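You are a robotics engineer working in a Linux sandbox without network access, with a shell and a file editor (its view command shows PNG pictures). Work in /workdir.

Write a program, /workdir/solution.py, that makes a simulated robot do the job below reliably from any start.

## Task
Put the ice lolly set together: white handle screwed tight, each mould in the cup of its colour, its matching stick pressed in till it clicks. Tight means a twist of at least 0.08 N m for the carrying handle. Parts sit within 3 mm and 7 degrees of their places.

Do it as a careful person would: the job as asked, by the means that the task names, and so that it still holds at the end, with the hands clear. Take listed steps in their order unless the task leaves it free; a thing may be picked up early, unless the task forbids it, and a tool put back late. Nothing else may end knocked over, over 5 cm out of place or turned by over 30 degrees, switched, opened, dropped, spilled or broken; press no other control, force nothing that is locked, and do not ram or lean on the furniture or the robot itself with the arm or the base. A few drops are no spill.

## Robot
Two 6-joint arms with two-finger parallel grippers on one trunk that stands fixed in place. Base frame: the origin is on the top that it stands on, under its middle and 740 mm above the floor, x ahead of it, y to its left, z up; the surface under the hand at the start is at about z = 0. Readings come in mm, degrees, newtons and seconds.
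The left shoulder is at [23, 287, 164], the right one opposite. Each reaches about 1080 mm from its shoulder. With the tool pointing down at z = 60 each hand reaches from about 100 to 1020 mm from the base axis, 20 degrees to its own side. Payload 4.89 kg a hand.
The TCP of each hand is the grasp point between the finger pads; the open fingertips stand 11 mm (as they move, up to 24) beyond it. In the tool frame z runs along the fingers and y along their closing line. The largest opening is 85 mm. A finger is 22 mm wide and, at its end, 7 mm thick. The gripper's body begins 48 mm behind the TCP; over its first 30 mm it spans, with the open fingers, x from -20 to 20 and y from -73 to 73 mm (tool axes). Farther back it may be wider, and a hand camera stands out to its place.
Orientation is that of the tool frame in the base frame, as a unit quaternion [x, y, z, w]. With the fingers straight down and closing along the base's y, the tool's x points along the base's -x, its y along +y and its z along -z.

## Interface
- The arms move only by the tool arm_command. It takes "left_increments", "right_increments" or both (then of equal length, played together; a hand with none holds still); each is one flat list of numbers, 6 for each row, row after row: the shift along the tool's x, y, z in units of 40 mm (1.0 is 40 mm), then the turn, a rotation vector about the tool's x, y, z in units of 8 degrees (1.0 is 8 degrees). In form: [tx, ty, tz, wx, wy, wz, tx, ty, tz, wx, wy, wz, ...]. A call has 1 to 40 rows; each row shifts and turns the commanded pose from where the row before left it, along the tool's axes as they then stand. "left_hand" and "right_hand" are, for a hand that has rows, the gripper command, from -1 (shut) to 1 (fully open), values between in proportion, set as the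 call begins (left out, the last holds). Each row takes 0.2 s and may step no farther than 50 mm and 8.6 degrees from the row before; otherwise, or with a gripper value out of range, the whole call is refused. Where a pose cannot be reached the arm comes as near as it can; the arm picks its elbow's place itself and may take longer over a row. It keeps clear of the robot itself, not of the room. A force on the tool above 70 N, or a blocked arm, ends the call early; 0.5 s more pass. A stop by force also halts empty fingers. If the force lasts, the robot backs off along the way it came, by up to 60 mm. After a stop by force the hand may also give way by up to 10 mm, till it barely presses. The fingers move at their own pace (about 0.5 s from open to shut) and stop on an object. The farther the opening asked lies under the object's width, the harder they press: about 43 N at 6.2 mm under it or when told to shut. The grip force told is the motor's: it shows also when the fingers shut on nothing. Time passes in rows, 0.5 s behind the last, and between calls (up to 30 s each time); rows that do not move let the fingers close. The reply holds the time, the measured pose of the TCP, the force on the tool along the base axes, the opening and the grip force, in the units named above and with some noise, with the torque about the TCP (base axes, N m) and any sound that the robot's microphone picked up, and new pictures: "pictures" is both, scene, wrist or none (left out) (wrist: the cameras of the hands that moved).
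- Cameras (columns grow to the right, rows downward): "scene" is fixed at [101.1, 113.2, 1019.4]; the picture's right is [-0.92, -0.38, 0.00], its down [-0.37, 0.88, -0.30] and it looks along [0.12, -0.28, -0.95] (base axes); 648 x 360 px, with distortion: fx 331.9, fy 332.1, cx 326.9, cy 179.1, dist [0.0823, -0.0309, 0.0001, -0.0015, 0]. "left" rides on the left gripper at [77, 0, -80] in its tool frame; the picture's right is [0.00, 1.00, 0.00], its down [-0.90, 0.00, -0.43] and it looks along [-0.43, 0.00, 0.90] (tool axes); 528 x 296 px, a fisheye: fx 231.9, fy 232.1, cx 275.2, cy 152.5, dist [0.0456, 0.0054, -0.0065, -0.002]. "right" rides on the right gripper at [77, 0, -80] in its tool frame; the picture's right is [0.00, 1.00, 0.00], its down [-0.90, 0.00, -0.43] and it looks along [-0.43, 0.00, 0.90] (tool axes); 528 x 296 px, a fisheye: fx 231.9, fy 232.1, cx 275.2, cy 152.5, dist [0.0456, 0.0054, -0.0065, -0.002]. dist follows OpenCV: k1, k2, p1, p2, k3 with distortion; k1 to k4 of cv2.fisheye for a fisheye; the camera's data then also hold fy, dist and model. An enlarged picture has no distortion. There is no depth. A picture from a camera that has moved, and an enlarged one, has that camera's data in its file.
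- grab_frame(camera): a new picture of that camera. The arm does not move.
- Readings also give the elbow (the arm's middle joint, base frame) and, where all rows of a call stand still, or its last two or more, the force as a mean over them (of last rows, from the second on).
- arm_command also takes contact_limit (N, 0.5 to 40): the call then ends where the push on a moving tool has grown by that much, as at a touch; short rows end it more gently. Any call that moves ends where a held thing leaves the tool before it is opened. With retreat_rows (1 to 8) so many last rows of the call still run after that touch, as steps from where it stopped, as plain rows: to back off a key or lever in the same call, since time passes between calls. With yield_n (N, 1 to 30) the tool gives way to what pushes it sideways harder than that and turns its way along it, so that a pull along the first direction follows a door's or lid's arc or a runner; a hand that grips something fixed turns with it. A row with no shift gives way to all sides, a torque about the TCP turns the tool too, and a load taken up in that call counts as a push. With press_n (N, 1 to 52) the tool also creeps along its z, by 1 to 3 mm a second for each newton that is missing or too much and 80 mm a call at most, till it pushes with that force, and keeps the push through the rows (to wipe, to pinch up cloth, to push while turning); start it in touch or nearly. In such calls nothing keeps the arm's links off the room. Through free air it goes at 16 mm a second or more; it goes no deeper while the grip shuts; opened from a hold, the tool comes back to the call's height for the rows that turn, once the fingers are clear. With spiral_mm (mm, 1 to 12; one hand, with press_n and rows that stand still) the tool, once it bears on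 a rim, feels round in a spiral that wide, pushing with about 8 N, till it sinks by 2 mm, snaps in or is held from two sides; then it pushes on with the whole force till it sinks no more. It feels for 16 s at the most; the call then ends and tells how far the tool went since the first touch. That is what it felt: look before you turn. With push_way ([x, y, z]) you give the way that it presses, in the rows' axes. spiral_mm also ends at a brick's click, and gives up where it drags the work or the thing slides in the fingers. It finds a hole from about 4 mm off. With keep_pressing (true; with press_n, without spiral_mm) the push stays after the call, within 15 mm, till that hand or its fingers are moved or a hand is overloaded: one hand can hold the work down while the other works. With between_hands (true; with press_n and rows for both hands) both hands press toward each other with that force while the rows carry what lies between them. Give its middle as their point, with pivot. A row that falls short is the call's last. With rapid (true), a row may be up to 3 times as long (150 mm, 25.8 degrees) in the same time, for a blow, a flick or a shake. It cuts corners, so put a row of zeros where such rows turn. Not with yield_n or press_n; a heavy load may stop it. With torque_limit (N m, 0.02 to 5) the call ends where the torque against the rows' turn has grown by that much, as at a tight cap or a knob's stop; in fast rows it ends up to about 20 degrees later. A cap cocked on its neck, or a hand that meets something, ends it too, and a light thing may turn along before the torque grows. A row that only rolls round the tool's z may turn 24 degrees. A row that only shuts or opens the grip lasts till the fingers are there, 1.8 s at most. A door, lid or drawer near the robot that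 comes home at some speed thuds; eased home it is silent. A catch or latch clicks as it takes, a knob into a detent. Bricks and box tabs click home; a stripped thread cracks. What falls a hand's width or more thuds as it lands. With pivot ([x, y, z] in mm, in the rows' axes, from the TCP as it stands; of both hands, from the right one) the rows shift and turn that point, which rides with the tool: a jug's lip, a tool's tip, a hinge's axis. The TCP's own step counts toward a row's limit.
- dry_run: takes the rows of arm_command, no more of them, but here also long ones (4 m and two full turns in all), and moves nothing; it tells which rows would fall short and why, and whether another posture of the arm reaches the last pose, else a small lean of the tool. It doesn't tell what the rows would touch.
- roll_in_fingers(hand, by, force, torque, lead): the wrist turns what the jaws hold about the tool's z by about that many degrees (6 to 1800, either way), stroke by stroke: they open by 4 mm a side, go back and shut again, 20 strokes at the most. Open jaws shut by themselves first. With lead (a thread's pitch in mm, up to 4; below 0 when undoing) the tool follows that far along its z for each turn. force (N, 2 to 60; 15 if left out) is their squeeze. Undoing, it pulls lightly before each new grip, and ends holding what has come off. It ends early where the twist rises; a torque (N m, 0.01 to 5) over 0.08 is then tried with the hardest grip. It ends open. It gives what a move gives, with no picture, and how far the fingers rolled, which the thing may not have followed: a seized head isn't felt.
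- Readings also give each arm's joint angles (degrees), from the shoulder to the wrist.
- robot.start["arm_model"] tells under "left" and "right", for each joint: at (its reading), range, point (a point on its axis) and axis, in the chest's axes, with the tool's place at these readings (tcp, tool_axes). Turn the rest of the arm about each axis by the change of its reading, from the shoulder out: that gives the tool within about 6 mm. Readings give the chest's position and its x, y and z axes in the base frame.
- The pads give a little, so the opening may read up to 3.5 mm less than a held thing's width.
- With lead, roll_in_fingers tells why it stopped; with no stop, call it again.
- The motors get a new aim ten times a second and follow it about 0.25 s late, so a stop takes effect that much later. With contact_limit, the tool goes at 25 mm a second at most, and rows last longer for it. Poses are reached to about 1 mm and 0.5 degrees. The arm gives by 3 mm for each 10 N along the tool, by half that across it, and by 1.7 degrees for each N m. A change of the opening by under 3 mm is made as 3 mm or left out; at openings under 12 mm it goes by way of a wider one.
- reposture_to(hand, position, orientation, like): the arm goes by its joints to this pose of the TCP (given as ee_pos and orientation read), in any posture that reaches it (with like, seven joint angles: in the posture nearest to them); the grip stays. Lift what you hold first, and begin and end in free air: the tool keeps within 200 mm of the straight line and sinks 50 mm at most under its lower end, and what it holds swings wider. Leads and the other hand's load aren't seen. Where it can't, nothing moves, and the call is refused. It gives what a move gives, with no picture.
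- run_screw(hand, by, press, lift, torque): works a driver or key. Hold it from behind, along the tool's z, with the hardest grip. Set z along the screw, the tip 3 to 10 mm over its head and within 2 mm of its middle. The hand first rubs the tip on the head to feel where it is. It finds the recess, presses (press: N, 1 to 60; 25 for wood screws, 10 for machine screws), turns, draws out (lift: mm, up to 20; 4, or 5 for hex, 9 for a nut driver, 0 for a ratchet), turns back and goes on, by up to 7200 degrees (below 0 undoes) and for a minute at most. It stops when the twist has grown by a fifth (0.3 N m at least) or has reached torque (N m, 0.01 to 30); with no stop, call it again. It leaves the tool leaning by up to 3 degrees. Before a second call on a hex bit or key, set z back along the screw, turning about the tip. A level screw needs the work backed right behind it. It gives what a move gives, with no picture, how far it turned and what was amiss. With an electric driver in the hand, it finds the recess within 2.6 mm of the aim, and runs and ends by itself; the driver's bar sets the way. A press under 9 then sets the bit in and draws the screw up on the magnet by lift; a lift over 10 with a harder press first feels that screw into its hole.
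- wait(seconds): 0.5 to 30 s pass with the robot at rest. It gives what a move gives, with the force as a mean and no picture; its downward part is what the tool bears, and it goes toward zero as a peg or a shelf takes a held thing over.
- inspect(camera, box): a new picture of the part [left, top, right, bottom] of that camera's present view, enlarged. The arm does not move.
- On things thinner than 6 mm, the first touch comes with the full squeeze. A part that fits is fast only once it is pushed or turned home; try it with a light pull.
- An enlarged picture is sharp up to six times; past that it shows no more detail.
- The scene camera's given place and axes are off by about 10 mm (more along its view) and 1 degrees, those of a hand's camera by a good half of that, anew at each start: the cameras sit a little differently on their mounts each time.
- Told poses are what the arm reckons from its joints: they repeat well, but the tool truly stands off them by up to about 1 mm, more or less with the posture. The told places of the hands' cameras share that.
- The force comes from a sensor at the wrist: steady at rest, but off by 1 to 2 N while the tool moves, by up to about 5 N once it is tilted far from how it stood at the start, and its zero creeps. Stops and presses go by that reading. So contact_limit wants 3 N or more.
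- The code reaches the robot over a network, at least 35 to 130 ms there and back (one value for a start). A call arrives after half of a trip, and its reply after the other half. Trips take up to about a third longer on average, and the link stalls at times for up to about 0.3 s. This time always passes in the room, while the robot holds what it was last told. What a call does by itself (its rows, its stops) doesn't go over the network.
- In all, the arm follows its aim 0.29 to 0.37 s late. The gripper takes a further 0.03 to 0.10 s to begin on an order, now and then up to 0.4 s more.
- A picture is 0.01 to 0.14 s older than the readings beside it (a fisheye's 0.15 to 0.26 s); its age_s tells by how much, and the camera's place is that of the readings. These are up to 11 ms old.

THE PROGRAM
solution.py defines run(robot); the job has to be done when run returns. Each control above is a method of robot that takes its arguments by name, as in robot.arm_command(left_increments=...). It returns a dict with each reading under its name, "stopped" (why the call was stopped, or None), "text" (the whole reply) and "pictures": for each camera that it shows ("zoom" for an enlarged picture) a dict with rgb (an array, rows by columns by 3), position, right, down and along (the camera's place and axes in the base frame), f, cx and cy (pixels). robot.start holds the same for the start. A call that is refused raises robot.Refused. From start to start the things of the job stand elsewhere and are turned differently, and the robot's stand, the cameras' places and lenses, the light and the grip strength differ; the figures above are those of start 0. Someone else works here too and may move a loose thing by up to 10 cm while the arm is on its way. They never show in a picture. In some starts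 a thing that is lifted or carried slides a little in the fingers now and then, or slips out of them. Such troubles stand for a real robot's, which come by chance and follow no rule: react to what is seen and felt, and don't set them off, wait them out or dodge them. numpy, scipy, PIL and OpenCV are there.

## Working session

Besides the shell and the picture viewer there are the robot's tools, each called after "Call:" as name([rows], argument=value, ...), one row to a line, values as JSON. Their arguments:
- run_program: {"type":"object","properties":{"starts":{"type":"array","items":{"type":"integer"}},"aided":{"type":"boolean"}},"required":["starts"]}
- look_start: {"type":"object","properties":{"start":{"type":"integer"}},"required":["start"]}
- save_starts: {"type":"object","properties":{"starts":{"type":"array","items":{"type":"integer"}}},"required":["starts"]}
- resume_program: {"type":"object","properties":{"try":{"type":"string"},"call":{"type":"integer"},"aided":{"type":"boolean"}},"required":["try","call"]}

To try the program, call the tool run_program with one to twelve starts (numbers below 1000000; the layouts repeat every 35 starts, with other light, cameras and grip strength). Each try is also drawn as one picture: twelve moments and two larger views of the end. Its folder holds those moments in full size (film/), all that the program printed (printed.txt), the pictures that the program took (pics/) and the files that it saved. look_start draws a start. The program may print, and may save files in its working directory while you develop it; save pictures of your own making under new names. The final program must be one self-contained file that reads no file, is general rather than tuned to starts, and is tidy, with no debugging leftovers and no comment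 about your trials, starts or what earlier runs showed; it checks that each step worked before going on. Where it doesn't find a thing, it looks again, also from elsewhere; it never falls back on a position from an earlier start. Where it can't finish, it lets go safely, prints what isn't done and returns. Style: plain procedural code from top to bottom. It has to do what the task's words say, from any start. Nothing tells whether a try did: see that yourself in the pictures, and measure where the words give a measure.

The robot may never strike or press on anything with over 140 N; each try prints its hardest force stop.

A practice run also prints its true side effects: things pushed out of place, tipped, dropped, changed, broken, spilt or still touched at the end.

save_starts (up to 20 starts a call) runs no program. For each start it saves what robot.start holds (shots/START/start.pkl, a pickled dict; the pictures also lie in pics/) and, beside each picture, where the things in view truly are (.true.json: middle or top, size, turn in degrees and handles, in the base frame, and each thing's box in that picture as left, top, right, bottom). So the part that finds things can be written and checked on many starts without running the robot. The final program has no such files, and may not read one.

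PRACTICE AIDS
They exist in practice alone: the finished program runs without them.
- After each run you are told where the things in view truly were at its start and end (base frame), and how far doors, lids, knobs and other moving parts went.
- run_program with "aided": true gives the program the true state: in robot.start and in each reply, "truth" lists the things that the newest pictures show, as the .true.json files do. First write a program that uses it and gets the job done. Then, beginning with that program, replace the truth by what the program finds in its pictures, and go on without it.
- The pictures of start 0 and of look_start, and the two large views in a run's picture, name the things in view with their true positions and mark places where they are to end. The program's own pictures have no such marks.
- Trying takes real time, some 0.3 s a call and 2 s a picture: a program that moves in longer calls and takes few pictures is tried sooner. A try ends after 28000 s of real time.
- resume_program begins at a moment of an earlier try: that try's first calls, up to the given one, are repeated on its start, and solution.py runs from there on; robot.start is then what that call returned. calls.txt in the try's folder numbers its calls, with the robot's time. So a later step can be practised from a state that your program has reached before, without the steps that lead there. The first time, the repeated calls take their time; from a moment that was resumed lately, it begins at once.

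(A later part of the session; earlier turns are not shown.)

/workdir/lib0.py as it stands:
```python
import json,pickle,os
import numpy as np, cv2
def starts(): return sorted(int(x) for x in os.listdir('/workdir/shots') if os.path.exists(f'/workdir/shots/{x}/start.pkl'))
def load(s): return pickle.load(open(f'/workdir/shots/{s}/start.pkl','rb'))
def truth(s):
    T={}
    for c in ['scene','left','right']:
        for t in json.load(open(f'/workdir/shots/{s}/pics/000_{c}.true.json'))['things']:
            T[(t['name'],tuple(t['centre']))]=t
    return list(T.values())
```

View /workdir/v/all0.png

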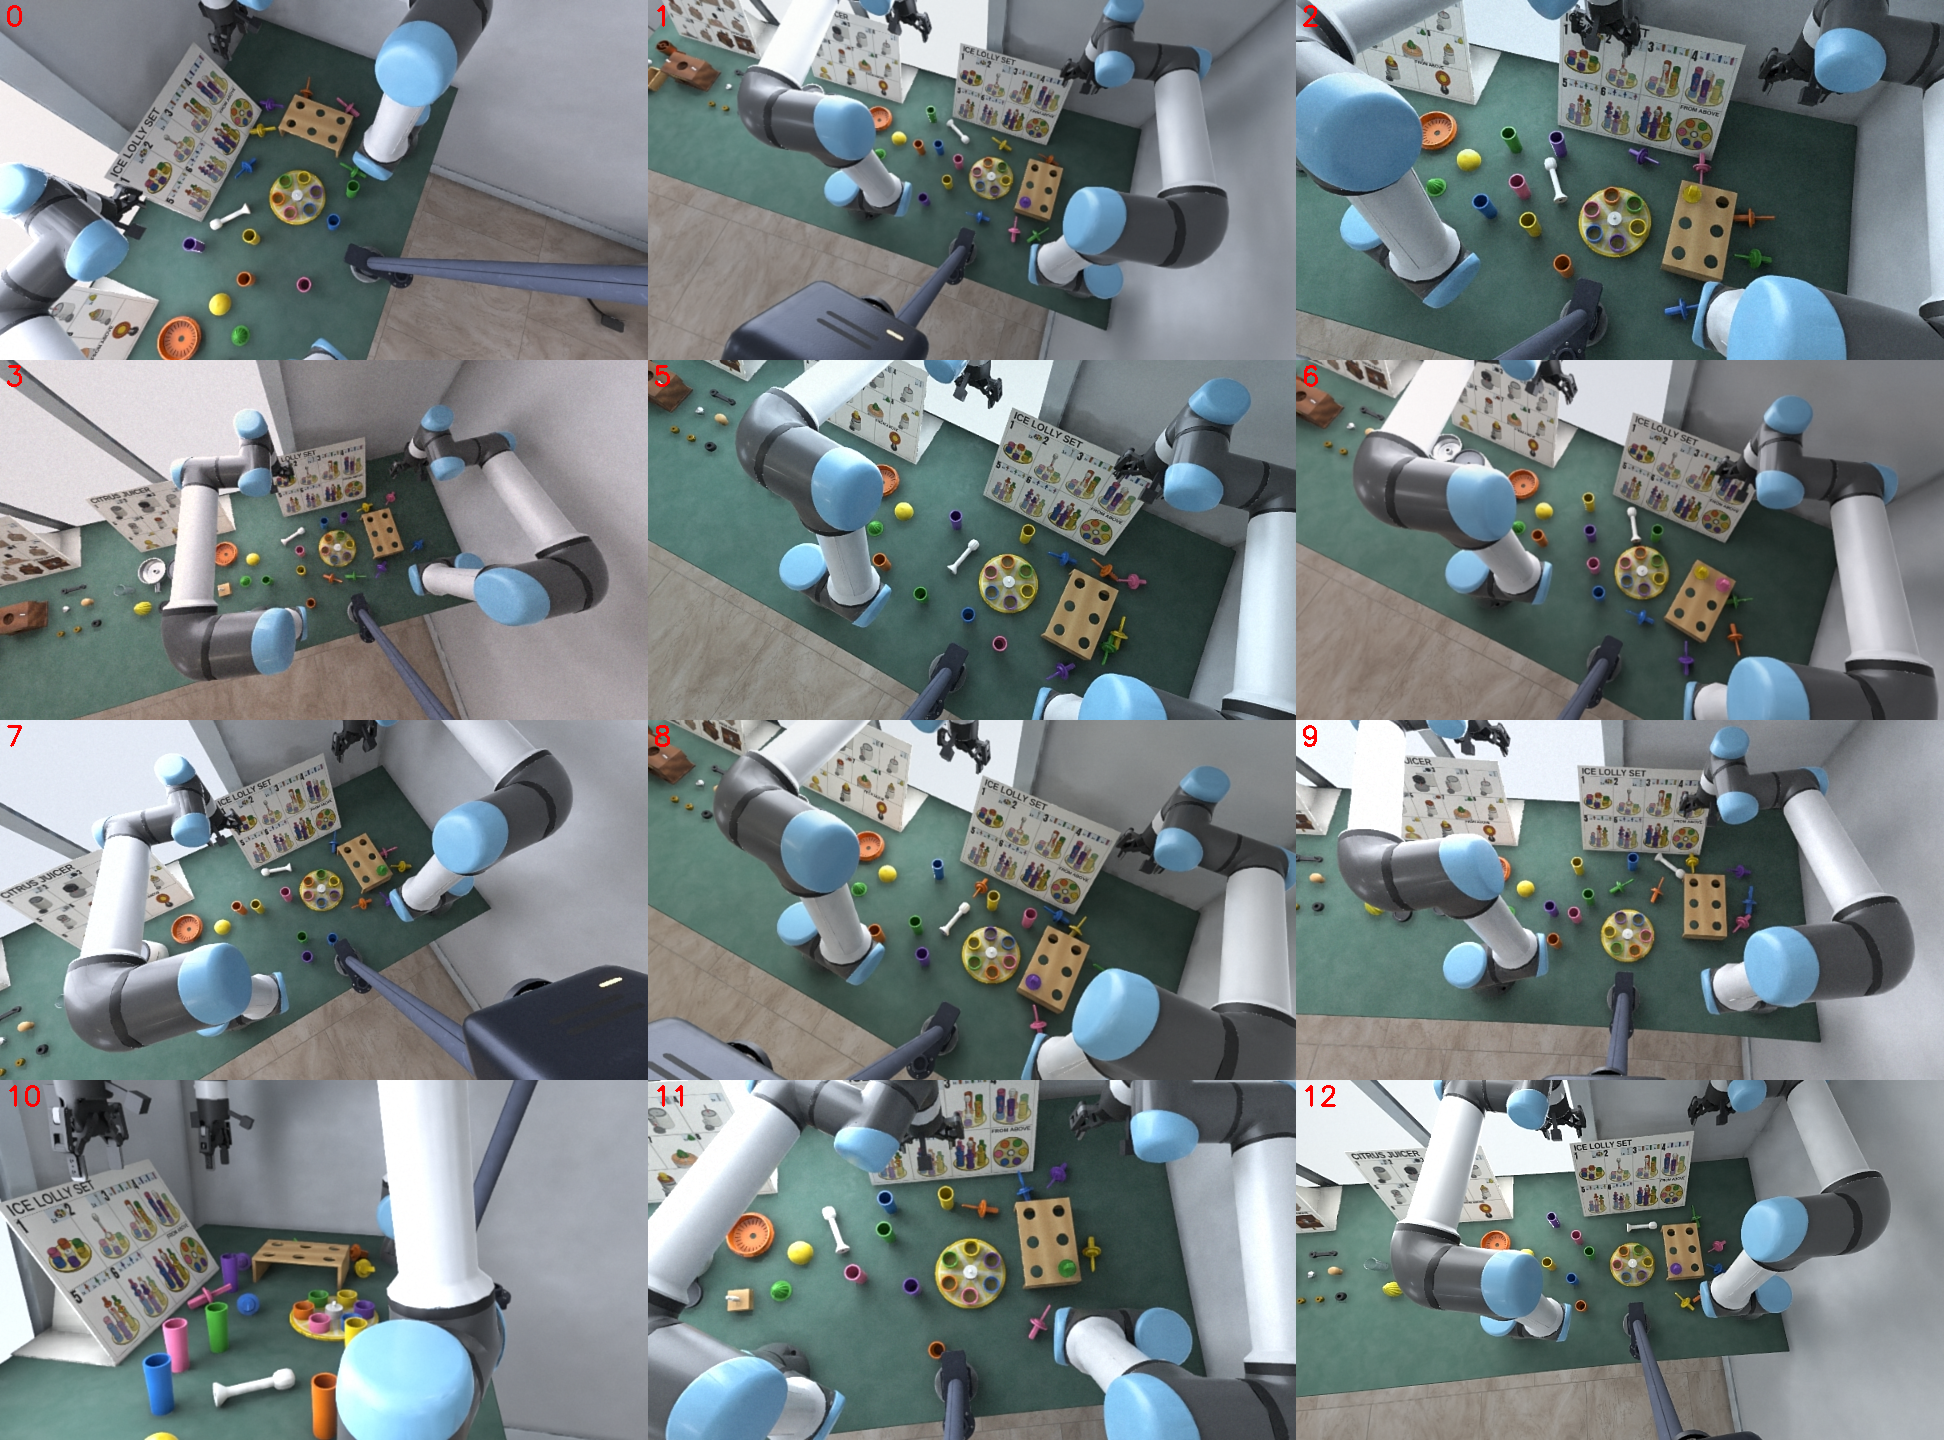

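View /workdir/v/all2.png

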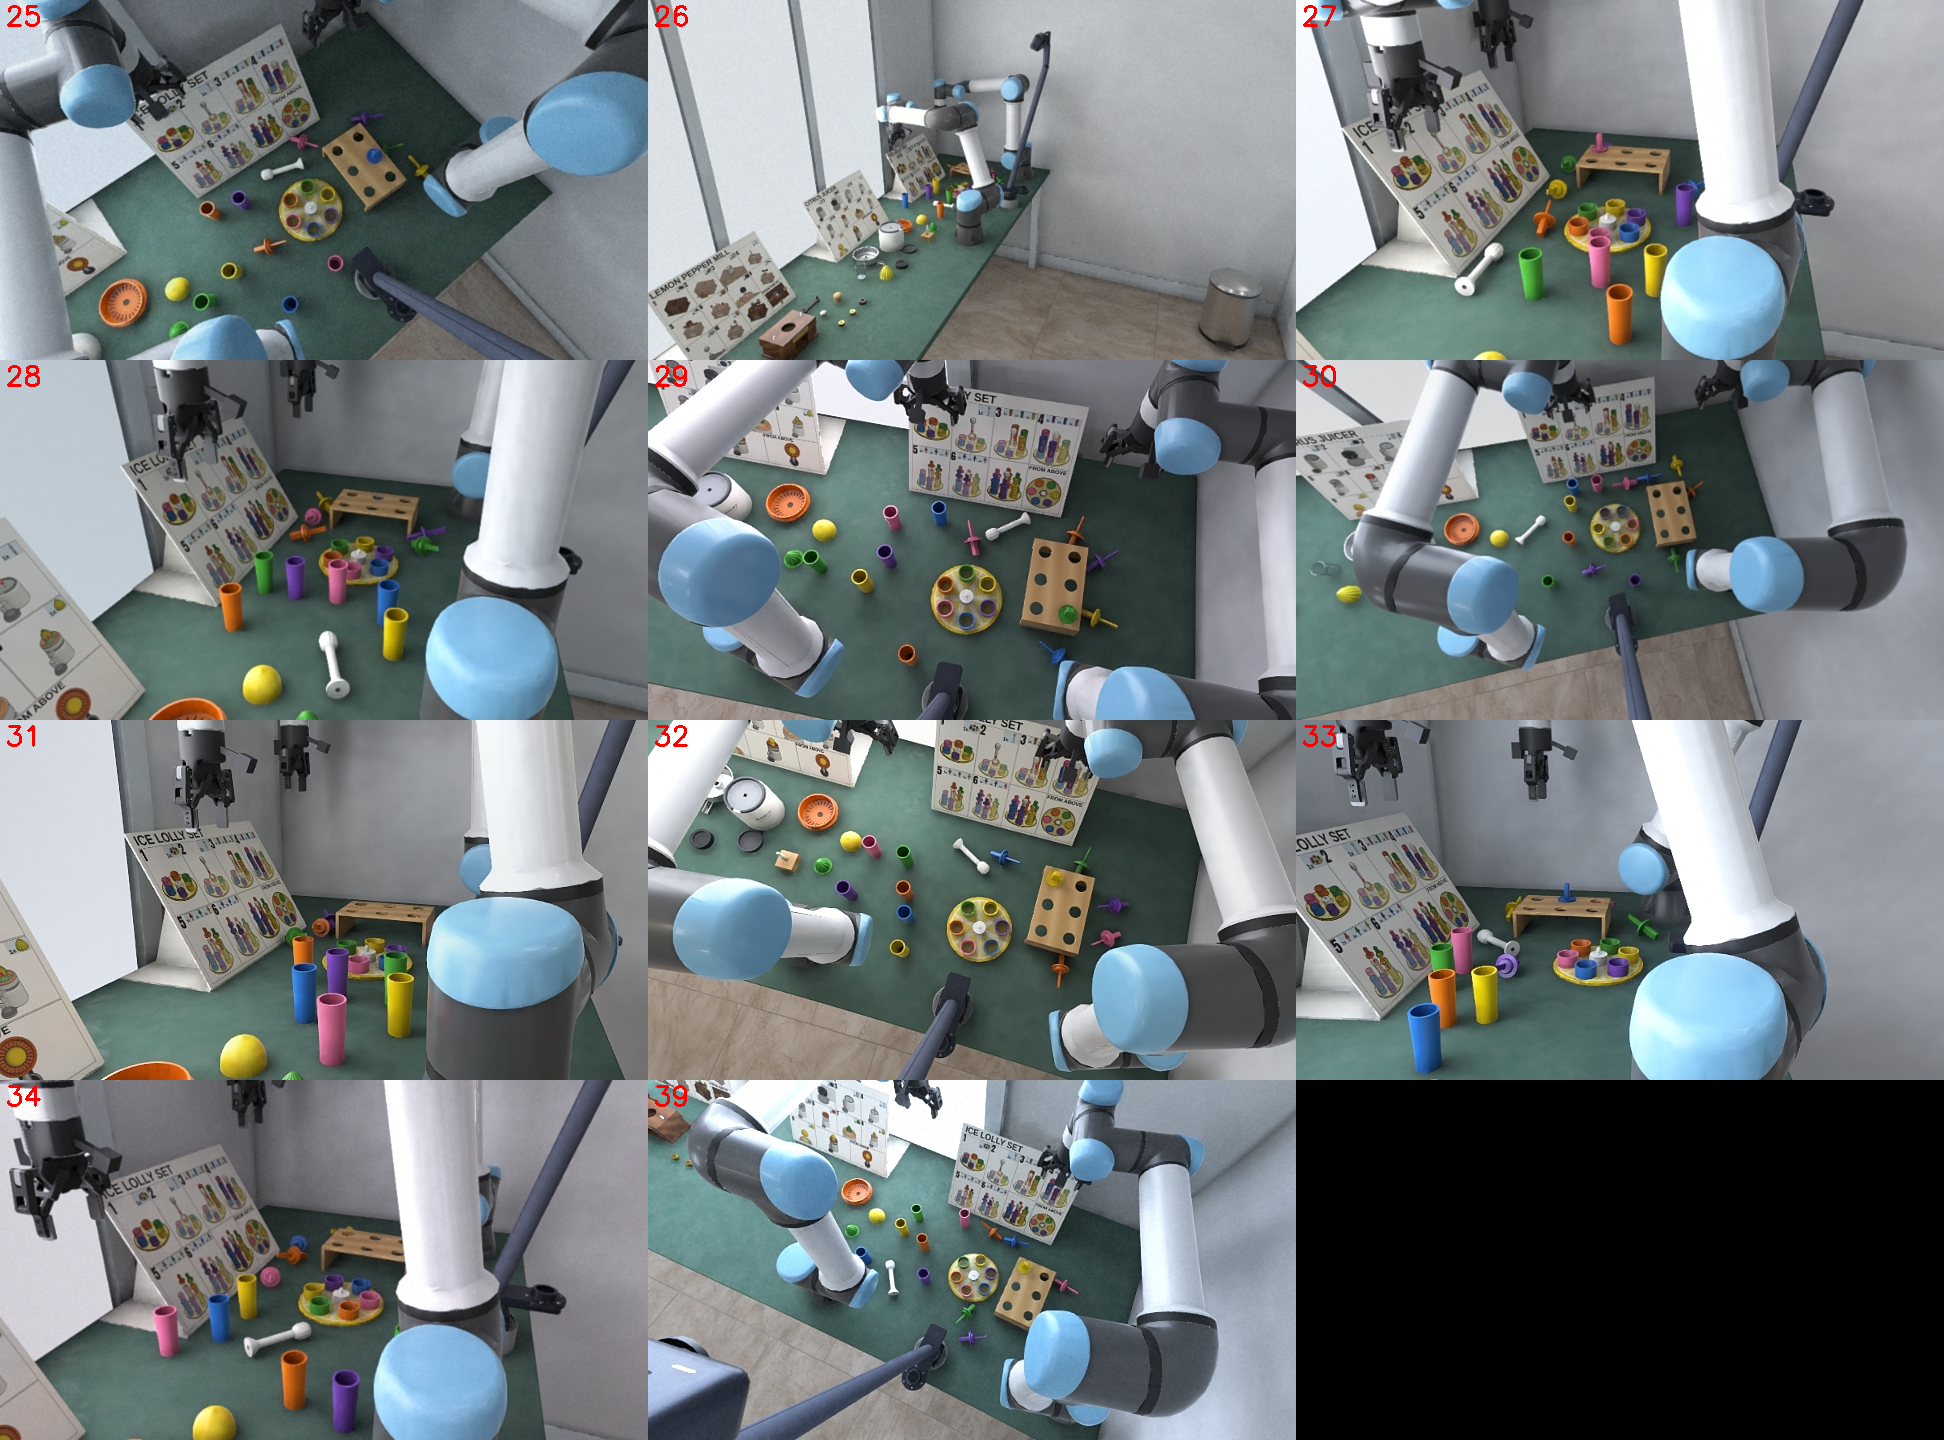

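```bash
cd /workdir; cat > plot_layouts.py <<'E'
from lib0 import *
COL={'yellow':(0,220,220),'green':(0,180,0),'orange':(0,120,255),'pink':(180,120,255),'blue':(255,80,0),'purple':(160,0,120)}
tiles=[]
for s in starts():
    T=truth(s)
    sc=0.32
    im=np.full((260,380,3),255,np.uint8)
    P=lambda x,y:(int(190-y*sc),int(245-x*sc))
    for t in T:
        x,y,z=t['centre']; n=t['name']; c=COL.get(n.split()[0],(100,100,100))
        if 'mould' in n: cv2.circle(im,P(x,y),6,c,-1)
        elif 'stand' in n: cv2.circle(im,P(x,y),28,(0,200,200),1)
        elif 'lolly stick' in n or 'handle' in n:
            if t['tilt']<10: cv2.circle(im,P(x,y),7,c,2)
            else:
                a=np.radians(t['yaw']); L=t['size'][2]/2
                cv2.line(im,P(x-L*np.cos(a),y-L*np.sin(a)),P(x+L*np.cos(a),y+L*np.sin(a)),c,2)
                cv2.circle(im,P(x+L*np.cos(a),y+L*np.sin(a)),3,c,-1)
        else:
            w,h=t['size'][:2]; a=np.radians(t['yaw']); u=np.array([np.cos(a),np.sin(a)]); v=np.array([-u[1],u[0]])
            pts=[P(*(np.array([x,y])+i*w/2*u+j*h/2*v)) for i,j in[(1,1),(1,-1),(-1,-1),(-1,1)]]
            cv2.polylines(im,[np.array(pts)],True,(0,0,0),1)
    for p in [(60,420),(60,-420),(0,0)]: cv2.circle(im,P(*p),24 if p[1] else 10,(0,0,0),1)
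    cv2.putText(im,str(s),(5,20),0,0.6,(0,0,255),2)
    cv2.rectangle(im,(0,0),(379,259),(0,0,0),1)
    tiles.append(im)
cv2.imwrite('v/layouts.png',np.vstack([np.hstack(tiles[i*5:i*5+5]) for i in range(7)]))
import collections
D=collections.defaultdict(list)
for s in starts():
    T=truth(s)
    for t in T:
        n=t['name']
        if 'mould' in n: n='mould'
        if 'lolly stick' in n: n='stick'
        if n=='leaflet' and t['centre'][1]>300: n='leaflet2'
        D[n].append(t['centre']+[t['yaw'],t['tilt']]+t['size'])
for n,v in D.items():
    v=np.array(v); print(n,len(v),v.min(0),v.max(0))
print(collections.Counter((a[2],a[4]) for a in D['stick']))
print(collections.Counter((a[2],a[4]) for a in D['mould']))
print(collections.Counter((a[2],a[4]) for a in D['carrying handle']))
E
python3 plot_layouts.py
```

```text
lolly stand 35 [ 190. -111.   19. -167.    0.  176.  176.   38.] [329.  15.  19.  89.   0. 176. 176.  38.]
mould 207 [  14. -188.   41. -174.    0.   37.   37.   82.] [519. 383.  41. 180.   0.  37.  37.  82.]
carrying handle 34 [ 153. -166.   15. -151.   90.   34.   34.  120.] [483. 297.  16. 155.  91.  34.  34. 120.]
stick 204 [  70. -465.   21. -178.    0.   44.   44.   94.] [487. 167.  57. 180. 113.  44.  44.  94.]
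leaflet 35 [ 553. -135.  133.  -93.    0.  420.  193.  265.] [618.  28. 133. -88.   0. 420. 193. 265.]
stick holder 26 [ 249. -350.   31. -102.    0.  132.  208.   62.] [ 371. -171.   31.  -88.    0.  132.  208.   62.]
leaflet2 4 [608. 625. 133. -90.   0. 420. 193. 265.] [609. 675. 133. -90.   0. 420. 193. 265.]
small lemon half 8 [350. 360.  18. -90.   0.  57.  57.  36.] [350. 410.  18. -90.   0.  57.  57.  36.]
pulp strainer 1 [405. 475.  15. -90.   0. 112. 112.  30.] [405. 475.  15. -90.   0. 112. 112.  30.]
Counter({(24.0, 109): 133, (23.0, 107): 44, (57.0, 0): 23, (23.0, 106): 2, (21.0, 88): 1, (24.0, 113): 1})
Counter({(41.0, 0): 207})
Counter({(16.0, 91): 31, (15.0, 90): 2, (15.0, 91): 1})
```

View /workdir/v/layouts.png

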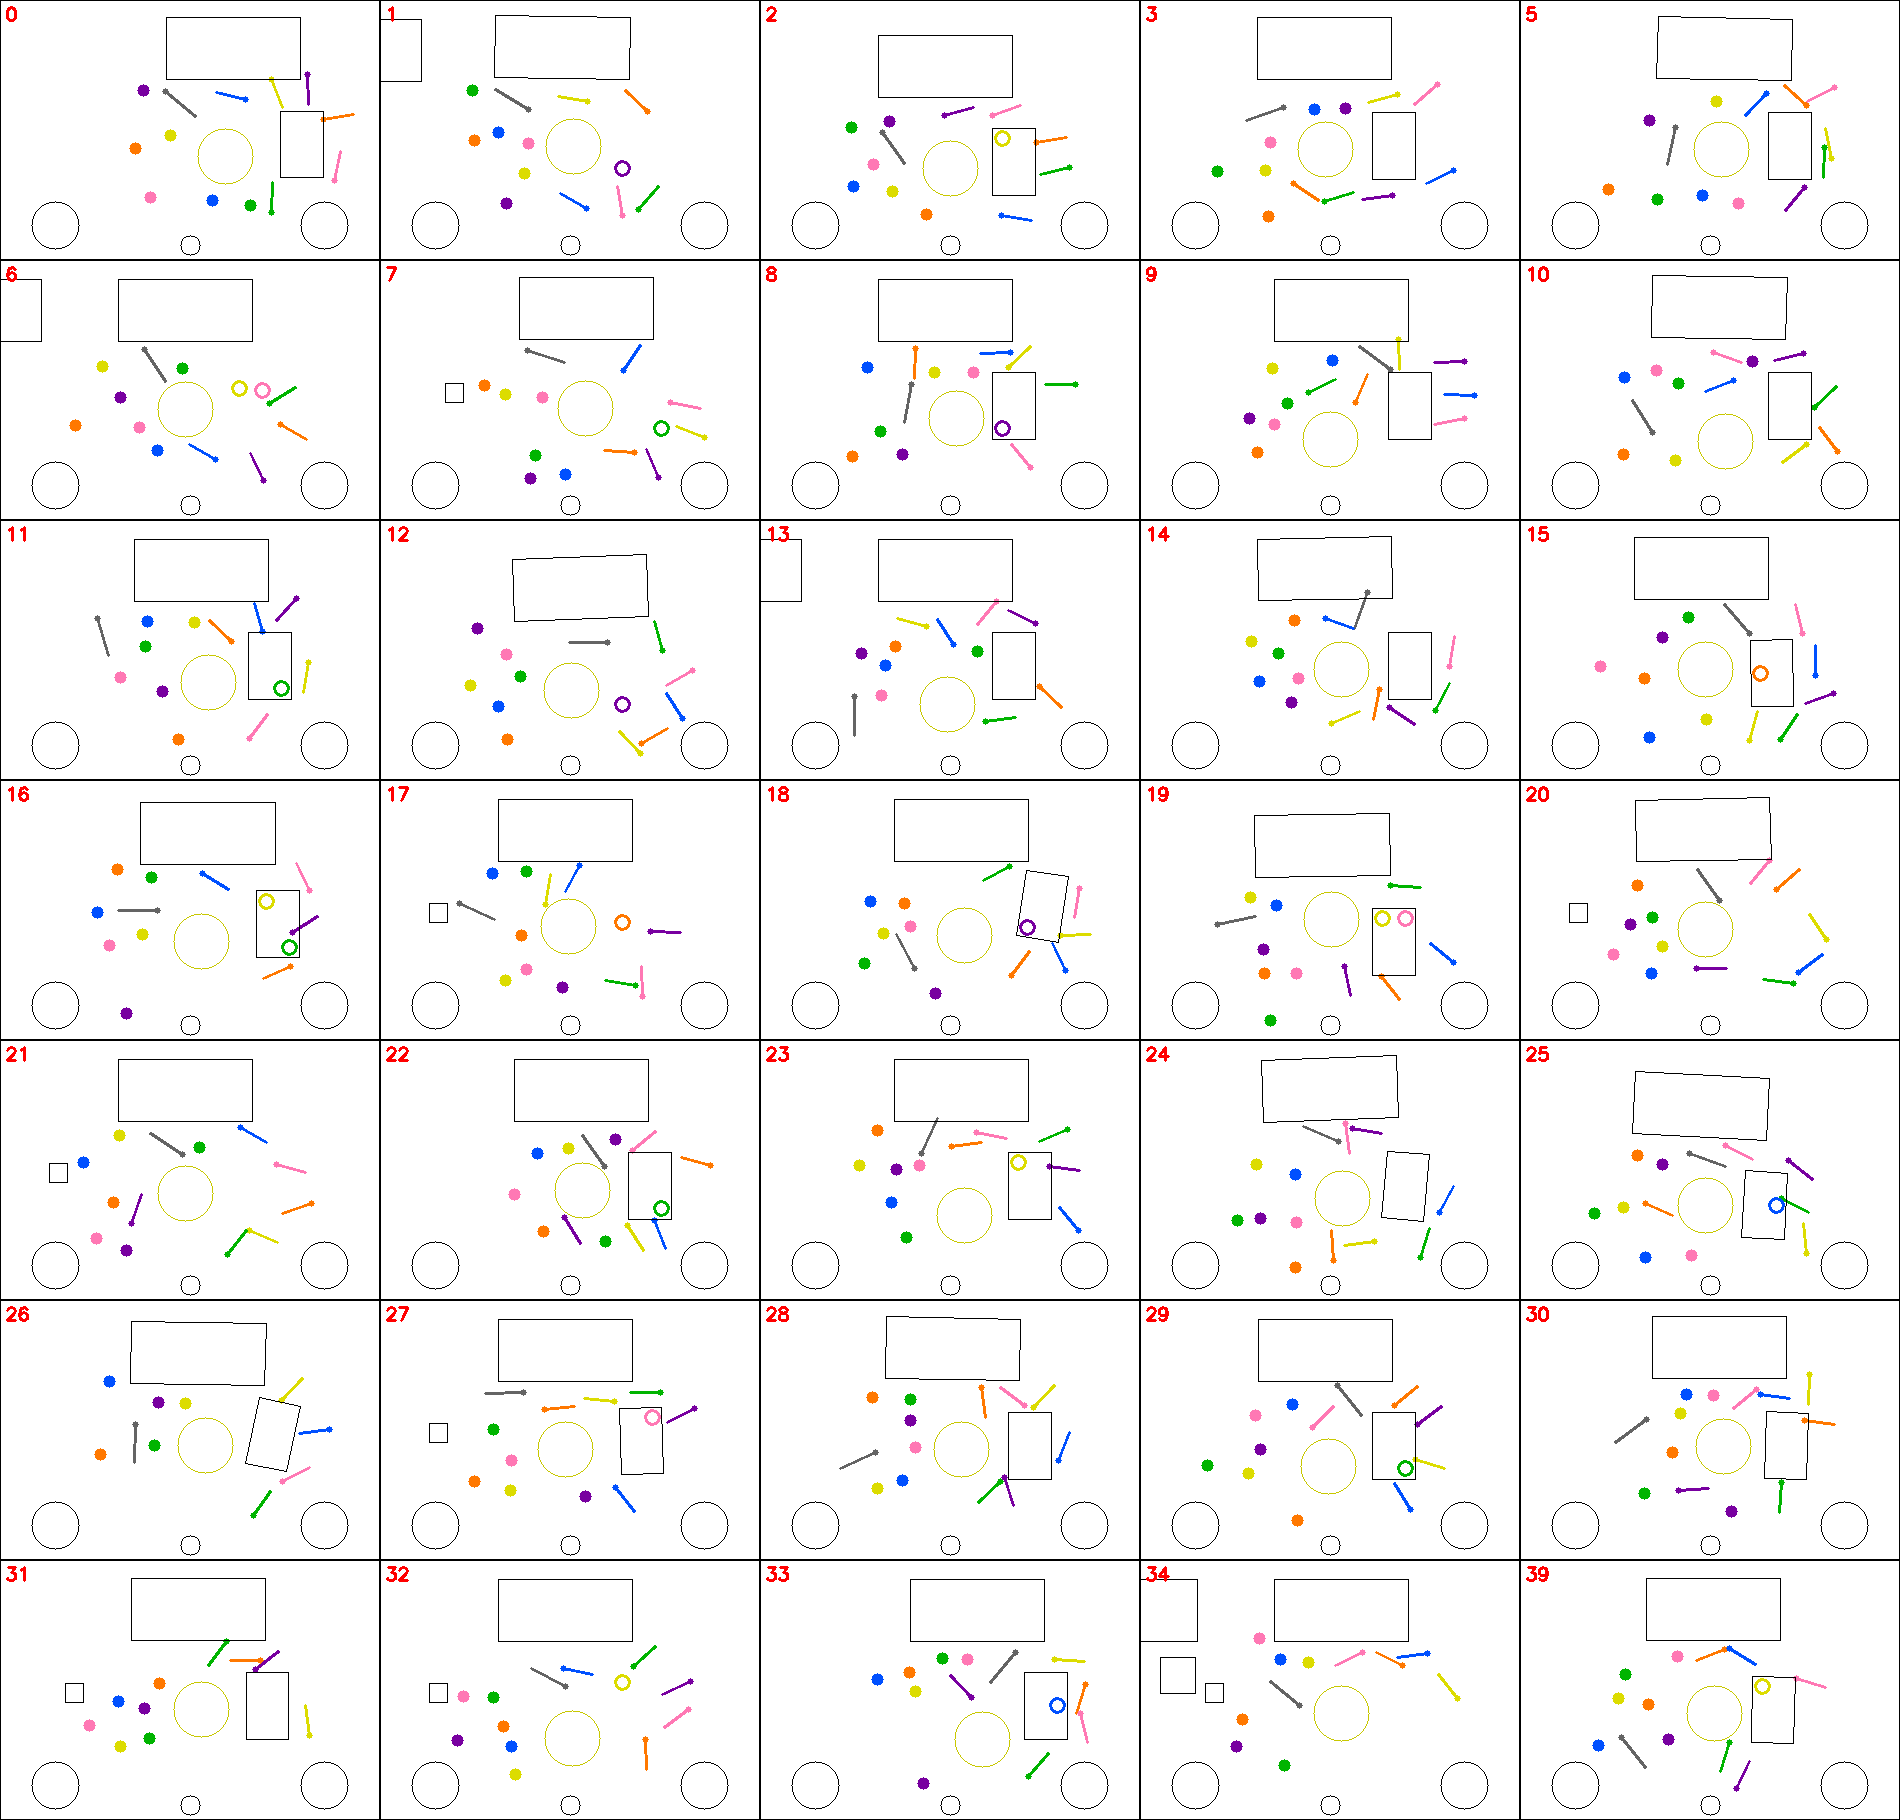

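```bash
cd /workdir; cat > base.py <<'E'
import numpy as np, cv2, pickle
from scipy.spatial.transform import Rotation as Rot
DOWN=np.diag([-1.0,1.0,-1.0])
ST={}
def Rz(a): return Rot.from_euler('z',a,degrees=True).as_matrix()
def Ry(a): return Rot.from_euler('y',a,degrees=True).as_matrix()
def Rx(a): return Rot.from_euler('x',a,degrees=True).as_matrix()
def note(r):
    ST['r']=r
    return r
def pose(h):
    r=ST['r']
    return np.array(r[h+'_ee_pos'],float),Rot.from_quat(r[h+'_orientation']).as_matrix()
def rows_to(p,R,p1,R1,step=45.,turn=8.):
    rv=Rot.from_matrix(R.T@R1).as_rotvec()
    n=int(max(1,np.ceil(np.linalg.norm(p1-p)/step),np.ceil(np.degrees(np.linalg.norm(rv))/turn)))
    out=[]
    for i in range(n):
        Ri=R@Rot.from_rotvec(rv*i/n).as_matrix()
        out.append(list(Ri.T@(p1-p)/n/40)+list(np.degrees(rv)/n/8))
    return out
def move(robot,h,p1,R1=None,step=45.,turn=8.,**kw):
    p,R=pose(h)
    if R1 is None: R1=R
    rows=rows_to(p,R,np.array(p1,float),R1,step,turn)
    for i in range(0,len(rows),40):
        r=note(robot.arm_command(**{h+'_increments':[float(v) for x in rows[i:i+40] for v in x]},**kw))
    p,R=pose(h)
    print('move',h,np.round(p1,1),'err',np.round(p-p1,1),np.round(np.degrees(Rot.from_matrix(R@R1.T).as_rotvec()),2),r['stopped'],'t',r['t'])
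    return r
def savepic(name,p):
    pickle.dump(p,open(name+'.pkl','wb'))
    cv2.imwrite(name+'.png',p['rgb'][:,:,::-1])
E
cat base.py > solution.py; cat >> solution.py <<'E'
def run(robot):
    note(robot.start)
    print([m for m in dir(robot) if not m.startswith('_')])
    r=robot.inspect(camera='scene',box=[102,39,262,223]); savepic('leaf',r['pictures']['zoom'])
    print(r['text']); print({k:v for k,v in r['pictures']['zoom'].items() if k!='rgb'}, r['pictures']['zoom']['rgb'].shape)
    move(robot,'left',[400,147,330],DOWN)
    r=move(robot,'left',[380,-135,300],DOWN@Ry(25),pictures='both'); print(r['text'])
    savepic('a',r['pictures']['left']); savepic('s',r['pictures']['scene'])
    r=robot.inspect(camera='left',box=[100,0,430,200]); savepic('z1',r['pictures']['zoom'])
    print({k:v for k,v in r['pictures']['zoom'].items() if k!='rgb'}, r['pictures']['zoom']['rgb'].shape)
    r=move(robot,'left',[277,-111,150],DOWN,pictures='both'); savepic('b',r['pictures']['left'])
    r=robot.inspect(camera='left',box=[150,20,400,200]); savepic('z2',r['pictures']['zoom'])
    move(robot,'left',[400,-50,150],DOWN)
    r=move(robot,'left',[440,30,120],DOWN,pictures='both'); savepic('c',r['pictures']['left'])
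    r=robot.inspect(camera='left',box=[170,30,380,200]); savepic('z3',r['pictures']['zoom'])
    r=move(robot,'left',[450,-128,90],DOWN,pictures='both'); savepic('d',r['pictures']['left'])
    r=robot.inspect(camera='left',box=[190,60,360,200]); savepic('z4',r['pictures']['zoom'])
    r=move(robot,'left',[450,-272,110],DOWN,pictures='both'); savepic('e',r['pictures']['left'])
    r=robot.inspect(camera='left',box=[190,60,360,200]); savepic('z5',r['pictures']['zoom'])
E
```

```text
(no output)
```

Call:
run_program(starts=[0], aided=true)

```text
start 0: the program ran to its end; ended at 12 s after 13 calls; force stops 0; side effects: none; picture: runs/004_start0/film.png
truly, at the start (base frame, mm): lolly stand middle [277.0, -111.0, 19.0], turned -87.0 degrees; yellow lolly mould middle [343.0, 61.0, 41.0], turned -66.0 degrees; green lolly mould middle [125.0, -188.0, 41.0], turned -98.0 degrees; orange lolly mould middle [303.0, 170.0, 41.0], turned 74.0 degrees; pink lolly mould middle [148.0, 122.0, 41.0], turned 82.0 degrees; blue lolly mould middle [140.0, -70.0, 41.0], turned -138.0 degrees; purple lolly mould middle [484.0, 144.0, 41.0], turned -77.0 degrees; carrying handle middle [440.0, 30.0, 16.0], turned 50.0 degrees; yellow lolly stick middle [474.0, -272.0, 24.0], turned 23.0 degrees; green lolly stick middle [147.0, -256.0, 24.0], turned 178.0 degrees; orange lolly stick middle [399.0, -465.0, 24.0], turned 100.0 degrees; pink lolly stick middle [246.0, -461.0, 24.0], turned 168.0 degrees; blue lolly stick middle [466.0, -128.0, 24.0], turned -102.0 degrees; purple lolly stick middle [486.0, -368.0, 24.0], turned 2.0 degrees; leaflet middle [613.0, -135.0, 133.0], turned -90.0 degrees; stick holder middle [314.0, -350.0, 31.0], turned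 -90.0 degrees
truly, at the end (base frame, mm): lolly stand middle [277.0, -111.0, 19.0], turned -87.0 degrees; yellow lolly mould middle [343.0, 61.0, 41.0], turned -66.0 degrees; green lolly mould middle [125.0, -188.0, 41.0], turned -98.0 degrees; blue lolly mould middle [140.0, -70.0, 41.0], turned -138.0 degrees; purple lolly mould middle [484.0, 144.0, 41.0], turned -77.0 degrees; carrying handle middle [440.0, 30.0, 16.0], turned 50.0 degrees; yellow lolly stick middle [474.0, -272.0, 24.0], turned 23.0 degrees; green lolly stick middle [147.0, -256.0, 24.0], turned 178.0 degrees; orange lolly stick middle [399.0, -465.0, 24.0], turned 100.0 degrees; pink lolly stick middle [246.0, -461.0, 24.0], turned 168.0 degrees; blue lolly stick middle [466.0, -128.0, 24.0], turned -102.0 degrees; purple lolly stick middle [486.0, -368.0, 24.0], turned 2.0 degrees; stick holder middle [314.0, -350.0, 31.0], turned -90.0 degrees; leaflet middle [613.0, -135.0, 133.0], turned -90.0 degrees
['Refused', 'start']
1.98 times; it has an f, cx and cy of its own
{'position': array([ 101.1,  113.2, 1019.4]), 'right': array([-0.9232, -0.3844,  0.    ]), 'down': array([-0.3666,  0.8805, -0.3007]), 'along': array([ 0.1156, -0.2776, -0.9537]), 'f': 657.4, 'cx': 602.5, 'cy': 272.7, 'age_s': 0.123} (359, 648, 3)
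move left [400 147 330] err [-0.2  0.2  0.1] [ 0.   -0.34 -0.34] None t 1.6
move left [ 380 -135  300] err [ 0.8 -0.4  0.3] [0.   0.07 0.  ] None t 3.7
t: 3.7
left_ee_pos: [380.8, -135.4, 300.3]
left_orientation: [0.0, 0.976, 0.0, -0.217]
left_wrist_force: [-0.6, -0.2, 1.0]
left_ft_torque: [0.01, -0.11, 0.01]
left_width: 85.1
left_grip_force: 0.1
left_joint angles: [41.6, 27.9, 0.0, 60.1, 68.8, 73.6, 38.8]
left_elbow: [203.8, 283.0, 539.9]
right_ee_pos: [559.1, -381.2, 272.9]
right_orientation: [0.0, 1.0, -0.001, 0.0]
right_wrist_force: [0.5, -0.2, 0.1]
right_ft_torque: [0.02, 0.05, 0.01]
right_width: 85.1
right_grip_force: 0.0
right_joint angles: [-11.0, -0.4, 0.0, 101.3, 100.9, 90.1, -11.1]
right_elbow: [58.9, -413.0, 588.9]
left joints allow a turn about the tool's z of: [210.0, -130.0]
chest position: [-0.1, 0.1, 164.1]
chest axes: [[1.0, -0.0001, 0.0], [0.0001, 1.0, 0.0], [0.0, 0.0, 1.0]]
{'position': array([ 344.8, -135.5,  405.4]), 'right': array([-0.0012,  1.    , -0.0014]), 'down': array([1.    , 0.0012, 0.0068]), 'along': array([ 0.0068, -0.0014, -1.    ]), 'f': 265.5, 'cx': 287.5, 'cy': 355.8, 'age_s': 0.211} (528, 528, 3)
move left [ 277 -111  150] err [-0.2  0.5  1.3] [-0.11  0.46  0.23] None t 5.5
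move left [400 -50 150] err [-0.5 -0.8 -0.2] [0.   0.11 0.11] None t 7.2
move left [440  30 120] err [ 0.6 -0.3  0.3] [-0.11  0.    0.11] None t 8.5
move left [ 450 -128   90] err [-0.4  0.4 -1.1] [ 0.34 -0.11 -0.34] None t 10.1
move left [ 450 -272  110] err [-0.1  0.2  1.4] [-0.11 -0.34  0.23] None t 11.8
```

```bash
cd /workdir/runs/004_start0; ls . pics film; cat calls.txt; python3 - <<'E'
import cv2,numpy as np
def fit(n,w=640,h=528):
    im=cv2.imread(n+'.png'); s=min(w/im.shape[1],h/im.shape[0]); im=cv2.resize(im,None,fx=s,fy=s,interpolation=cv2.INTER_CUBIC)
    o=np.zeros((h,w,3),np.uint8); o[:im.shape[0],:im.shape[1]]=im[:h,:w]; return o
cv2.imwrite('/workdir/v/a.png',np.vstack([np.hstack([fit(n) for n in r]) for r in [['leaf','z1','z2'],['z3','z4','z5'],['b','c','d']]]))
E
```

```text
.:
a.pkl
a.png
b.pkl
b.png
c.pkl
c.png
calls.txt
d.pkl
d.png
e.pkl
e.png
film
film.png
leaf.pkl
leaf.png
pics
printed.txt
s.pkl
s.png
solution.py
z1.pkl
z1.png
z2.pkl
z2.png
z3.pkl
z3.png
z4.pkl
z4.png
z5.pkl
z5.png

film:
00_0s.png
01_4s.png
02_4s.png
03_6s.png
04_6s.png
05_8s.png
06_8s.png
07_10s.png
08_10s.png
09_12s.png
10_12s.png
11_12s.png

pics:
000_left.json
000_left.png
000_right.json
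000_right.png
000_scene.json
000_scene.png
001_zoom.json
001_zoom.png
003_left.json
003_left.png
003_scene.json
003_scene.png
004_zoom.json
004_zoom.png
005_left.json
005_left.png
005_scene.json
005_scene.png
006_zoom.json
006_zoom.png
008_left.json
008_left.png
008_scene.json
008_scene.png
009_zoom.json
009_zoom.png
010_left.json
010_left.png
010_scene.json
010_scene.png
011_zoom.json
011_zoom.png
012_left.json
012_left.png
012_scene.json
012_scene.png
013_zoom.json
013_zoom.png
1 0.0 s inspect
2 1.6 s arm_command
3 3.7 s arm_command
4 3.8 s inspect
5 5.5 s arm_command
6 5.6 s inspect
7 7.2 s arm_command
8 8.5 s arm_command
9 8.6 s inspect
10 10.1 s arm_command
11 10.2 s inspect
12 11.8 s arm_command
13 11.8 s inspect
```

View /workdir/v/a.png

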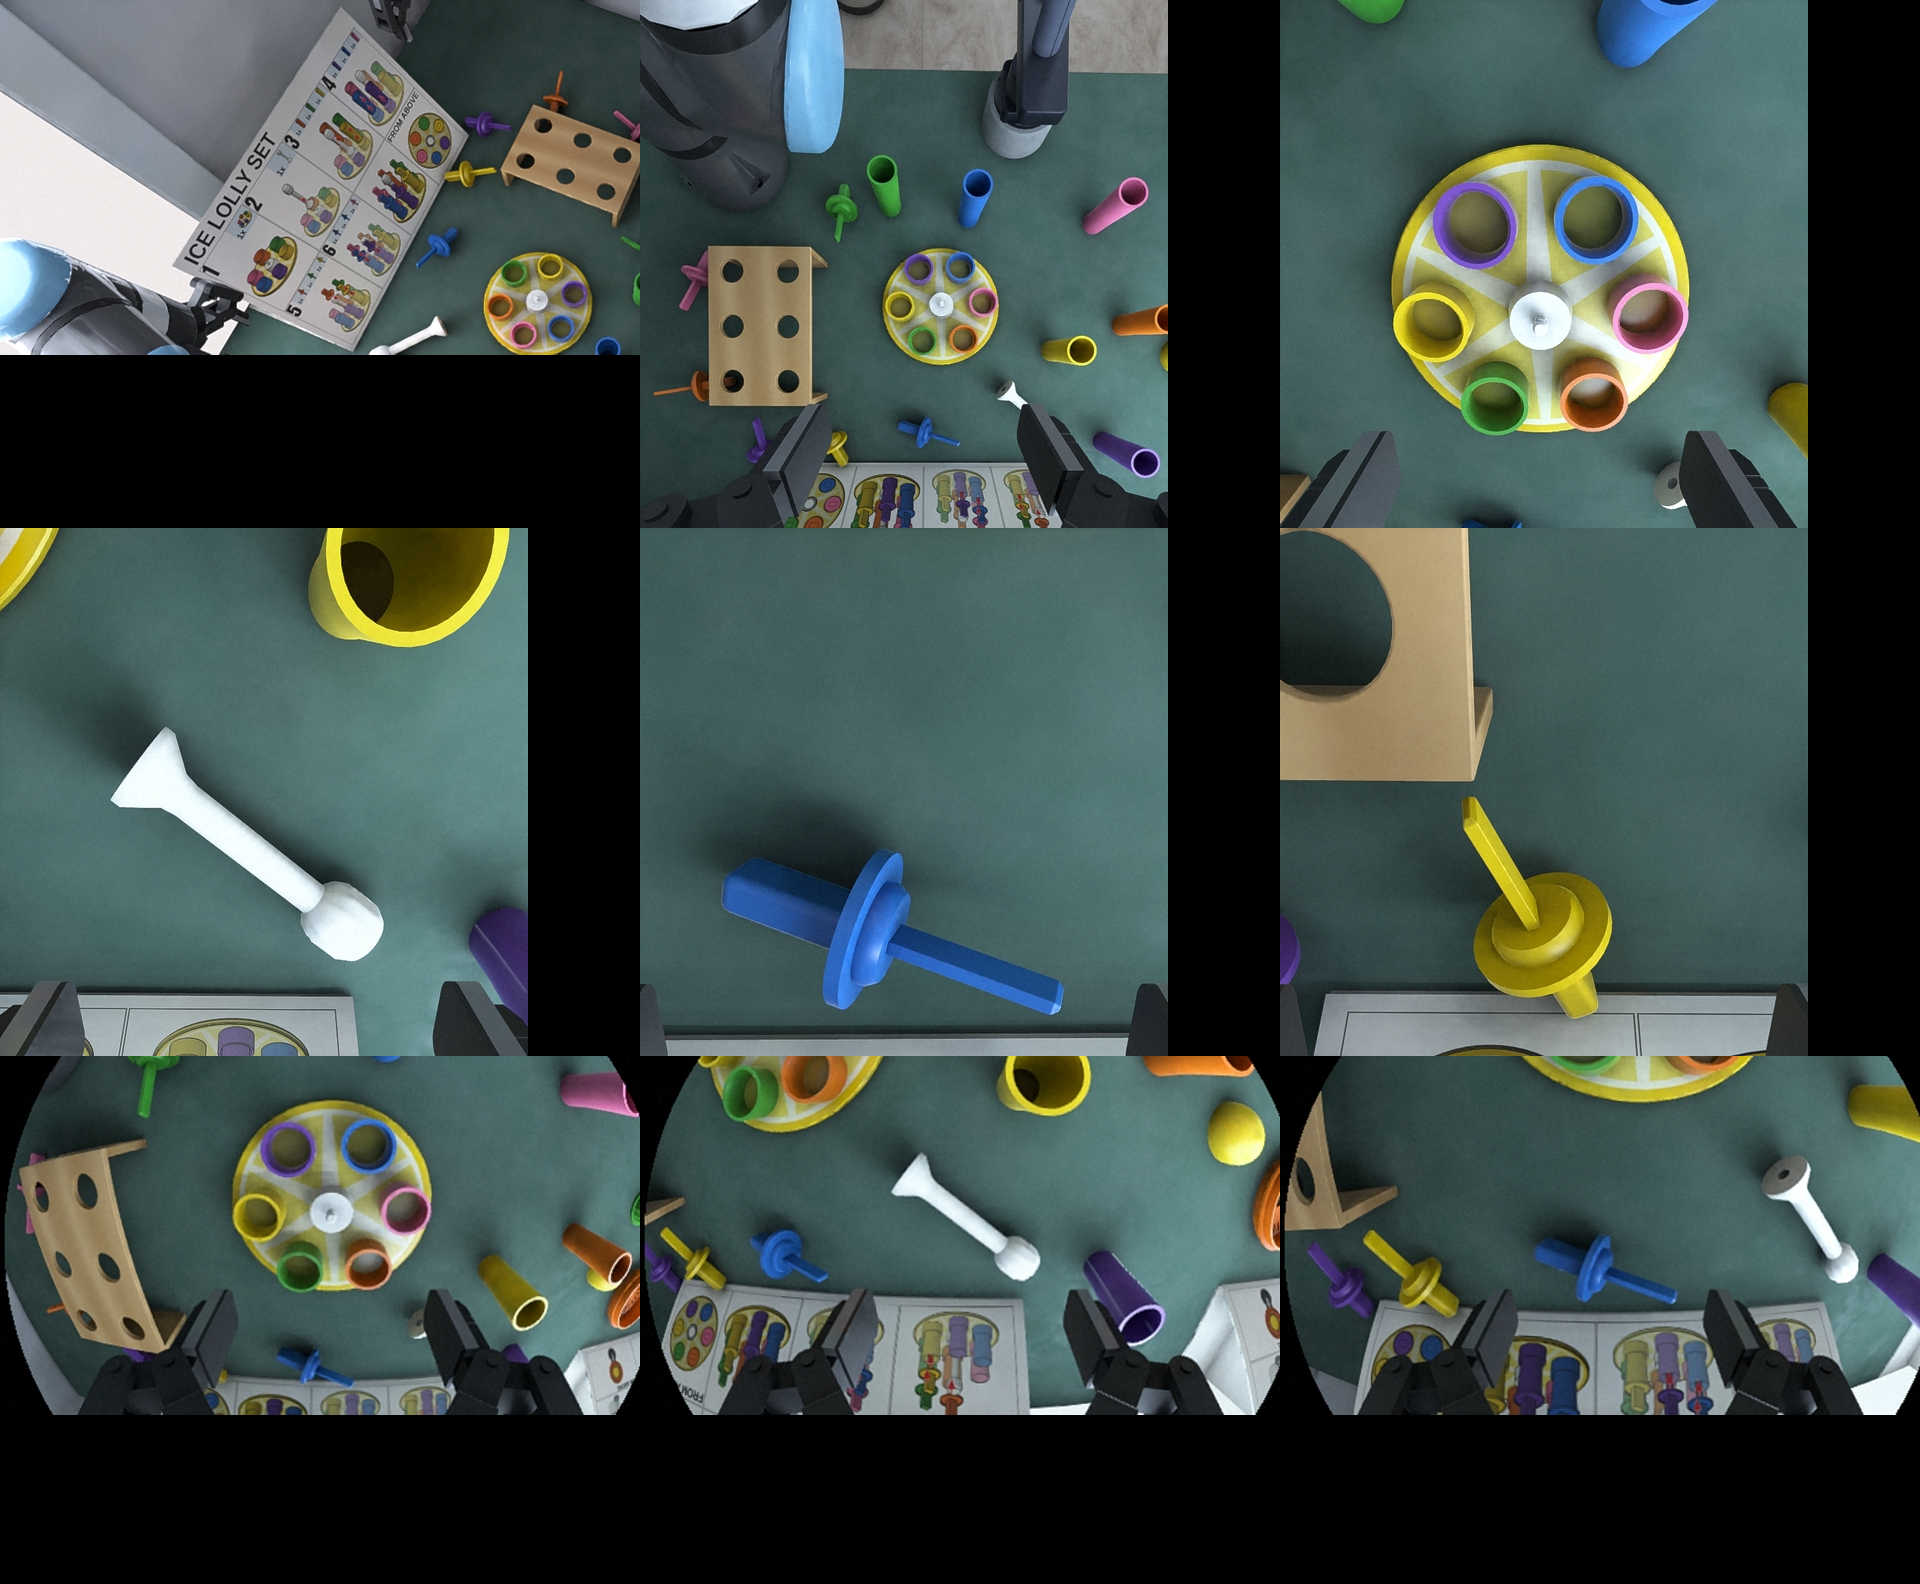

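```bash
cd /workdir; cat >> base.py <<'E'
CAMP=np.array([77.,0,-80]); CAMR=np.array([[0,-0.9021,-0.4316],[1,0,0],[0,-0.4316,0.9021]])
def cam_pose(c,target,down_hint):
    a=np.array(target,float)-c; a/=np.linalg.norm(a)
    d=np.array(down_hint,float); d-=a*(a@d); d/=np.linalg.norm(d)
    Rc=np.c_[np.cross(d,a),d,a]
    R=Rc@CAMR.T
    U,_,V=np.linalg.svd(R); R=U@V
    return np.array(c)-R@CAMP,R
def zoom(robot,h,name,half=45,c=(275,152)):
    r=robot.inspect(camera=h,box=[c[0]-half,c[1]-half,c[0]+half,c[1]+half]); savepic(name,r['pictures']['zoom'])
    print(name,r['text'],r['pictures']['zoom']['f'])
    return r
E
cat base.py > solution.py; cat >> solution.py <<'E'
def run(robot):
    note(robot.start)
    move(robot,'left',[400,147,330],DOWN)
    move(robot,'left',*cam_pose(np.array([300,-135,330.]),[613,-135,133],[1,0,0]))
    zoom(robot,'left','leaf',140)
    zoom(robot,'left','leaf2',50,(180,110))
    move(robot,'left',[350,-100,300],DOWN)
    move(robot,'left',*cam_pose(np.array([277,-111,250.]),[277,-111,0],[1,0,0]))
    zoom(robot,'left','stand',90)
    move(robot,'left',*cam_pose(np.array([466,-128,200.]),[466,-128,0],[1,0,0]))
    zoom(robot,'left','stick',70)
    move(robot,'left',*cam_pose(np.array([440,30,220.]),[440,30,0],[1,0,0]))
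    zoom(robot,'left','handle',80)
    move(robot,'left',[350,0,300],DOWN)
    move(robot,'left',*cam_pose(np.array([430,-60,200.]),[277,-111,30],[0,0,1]))
    zoom(robot,'left','stand2',90)
    zoom(robot,'left','stud',30)
E
```

```text
(no output)
```

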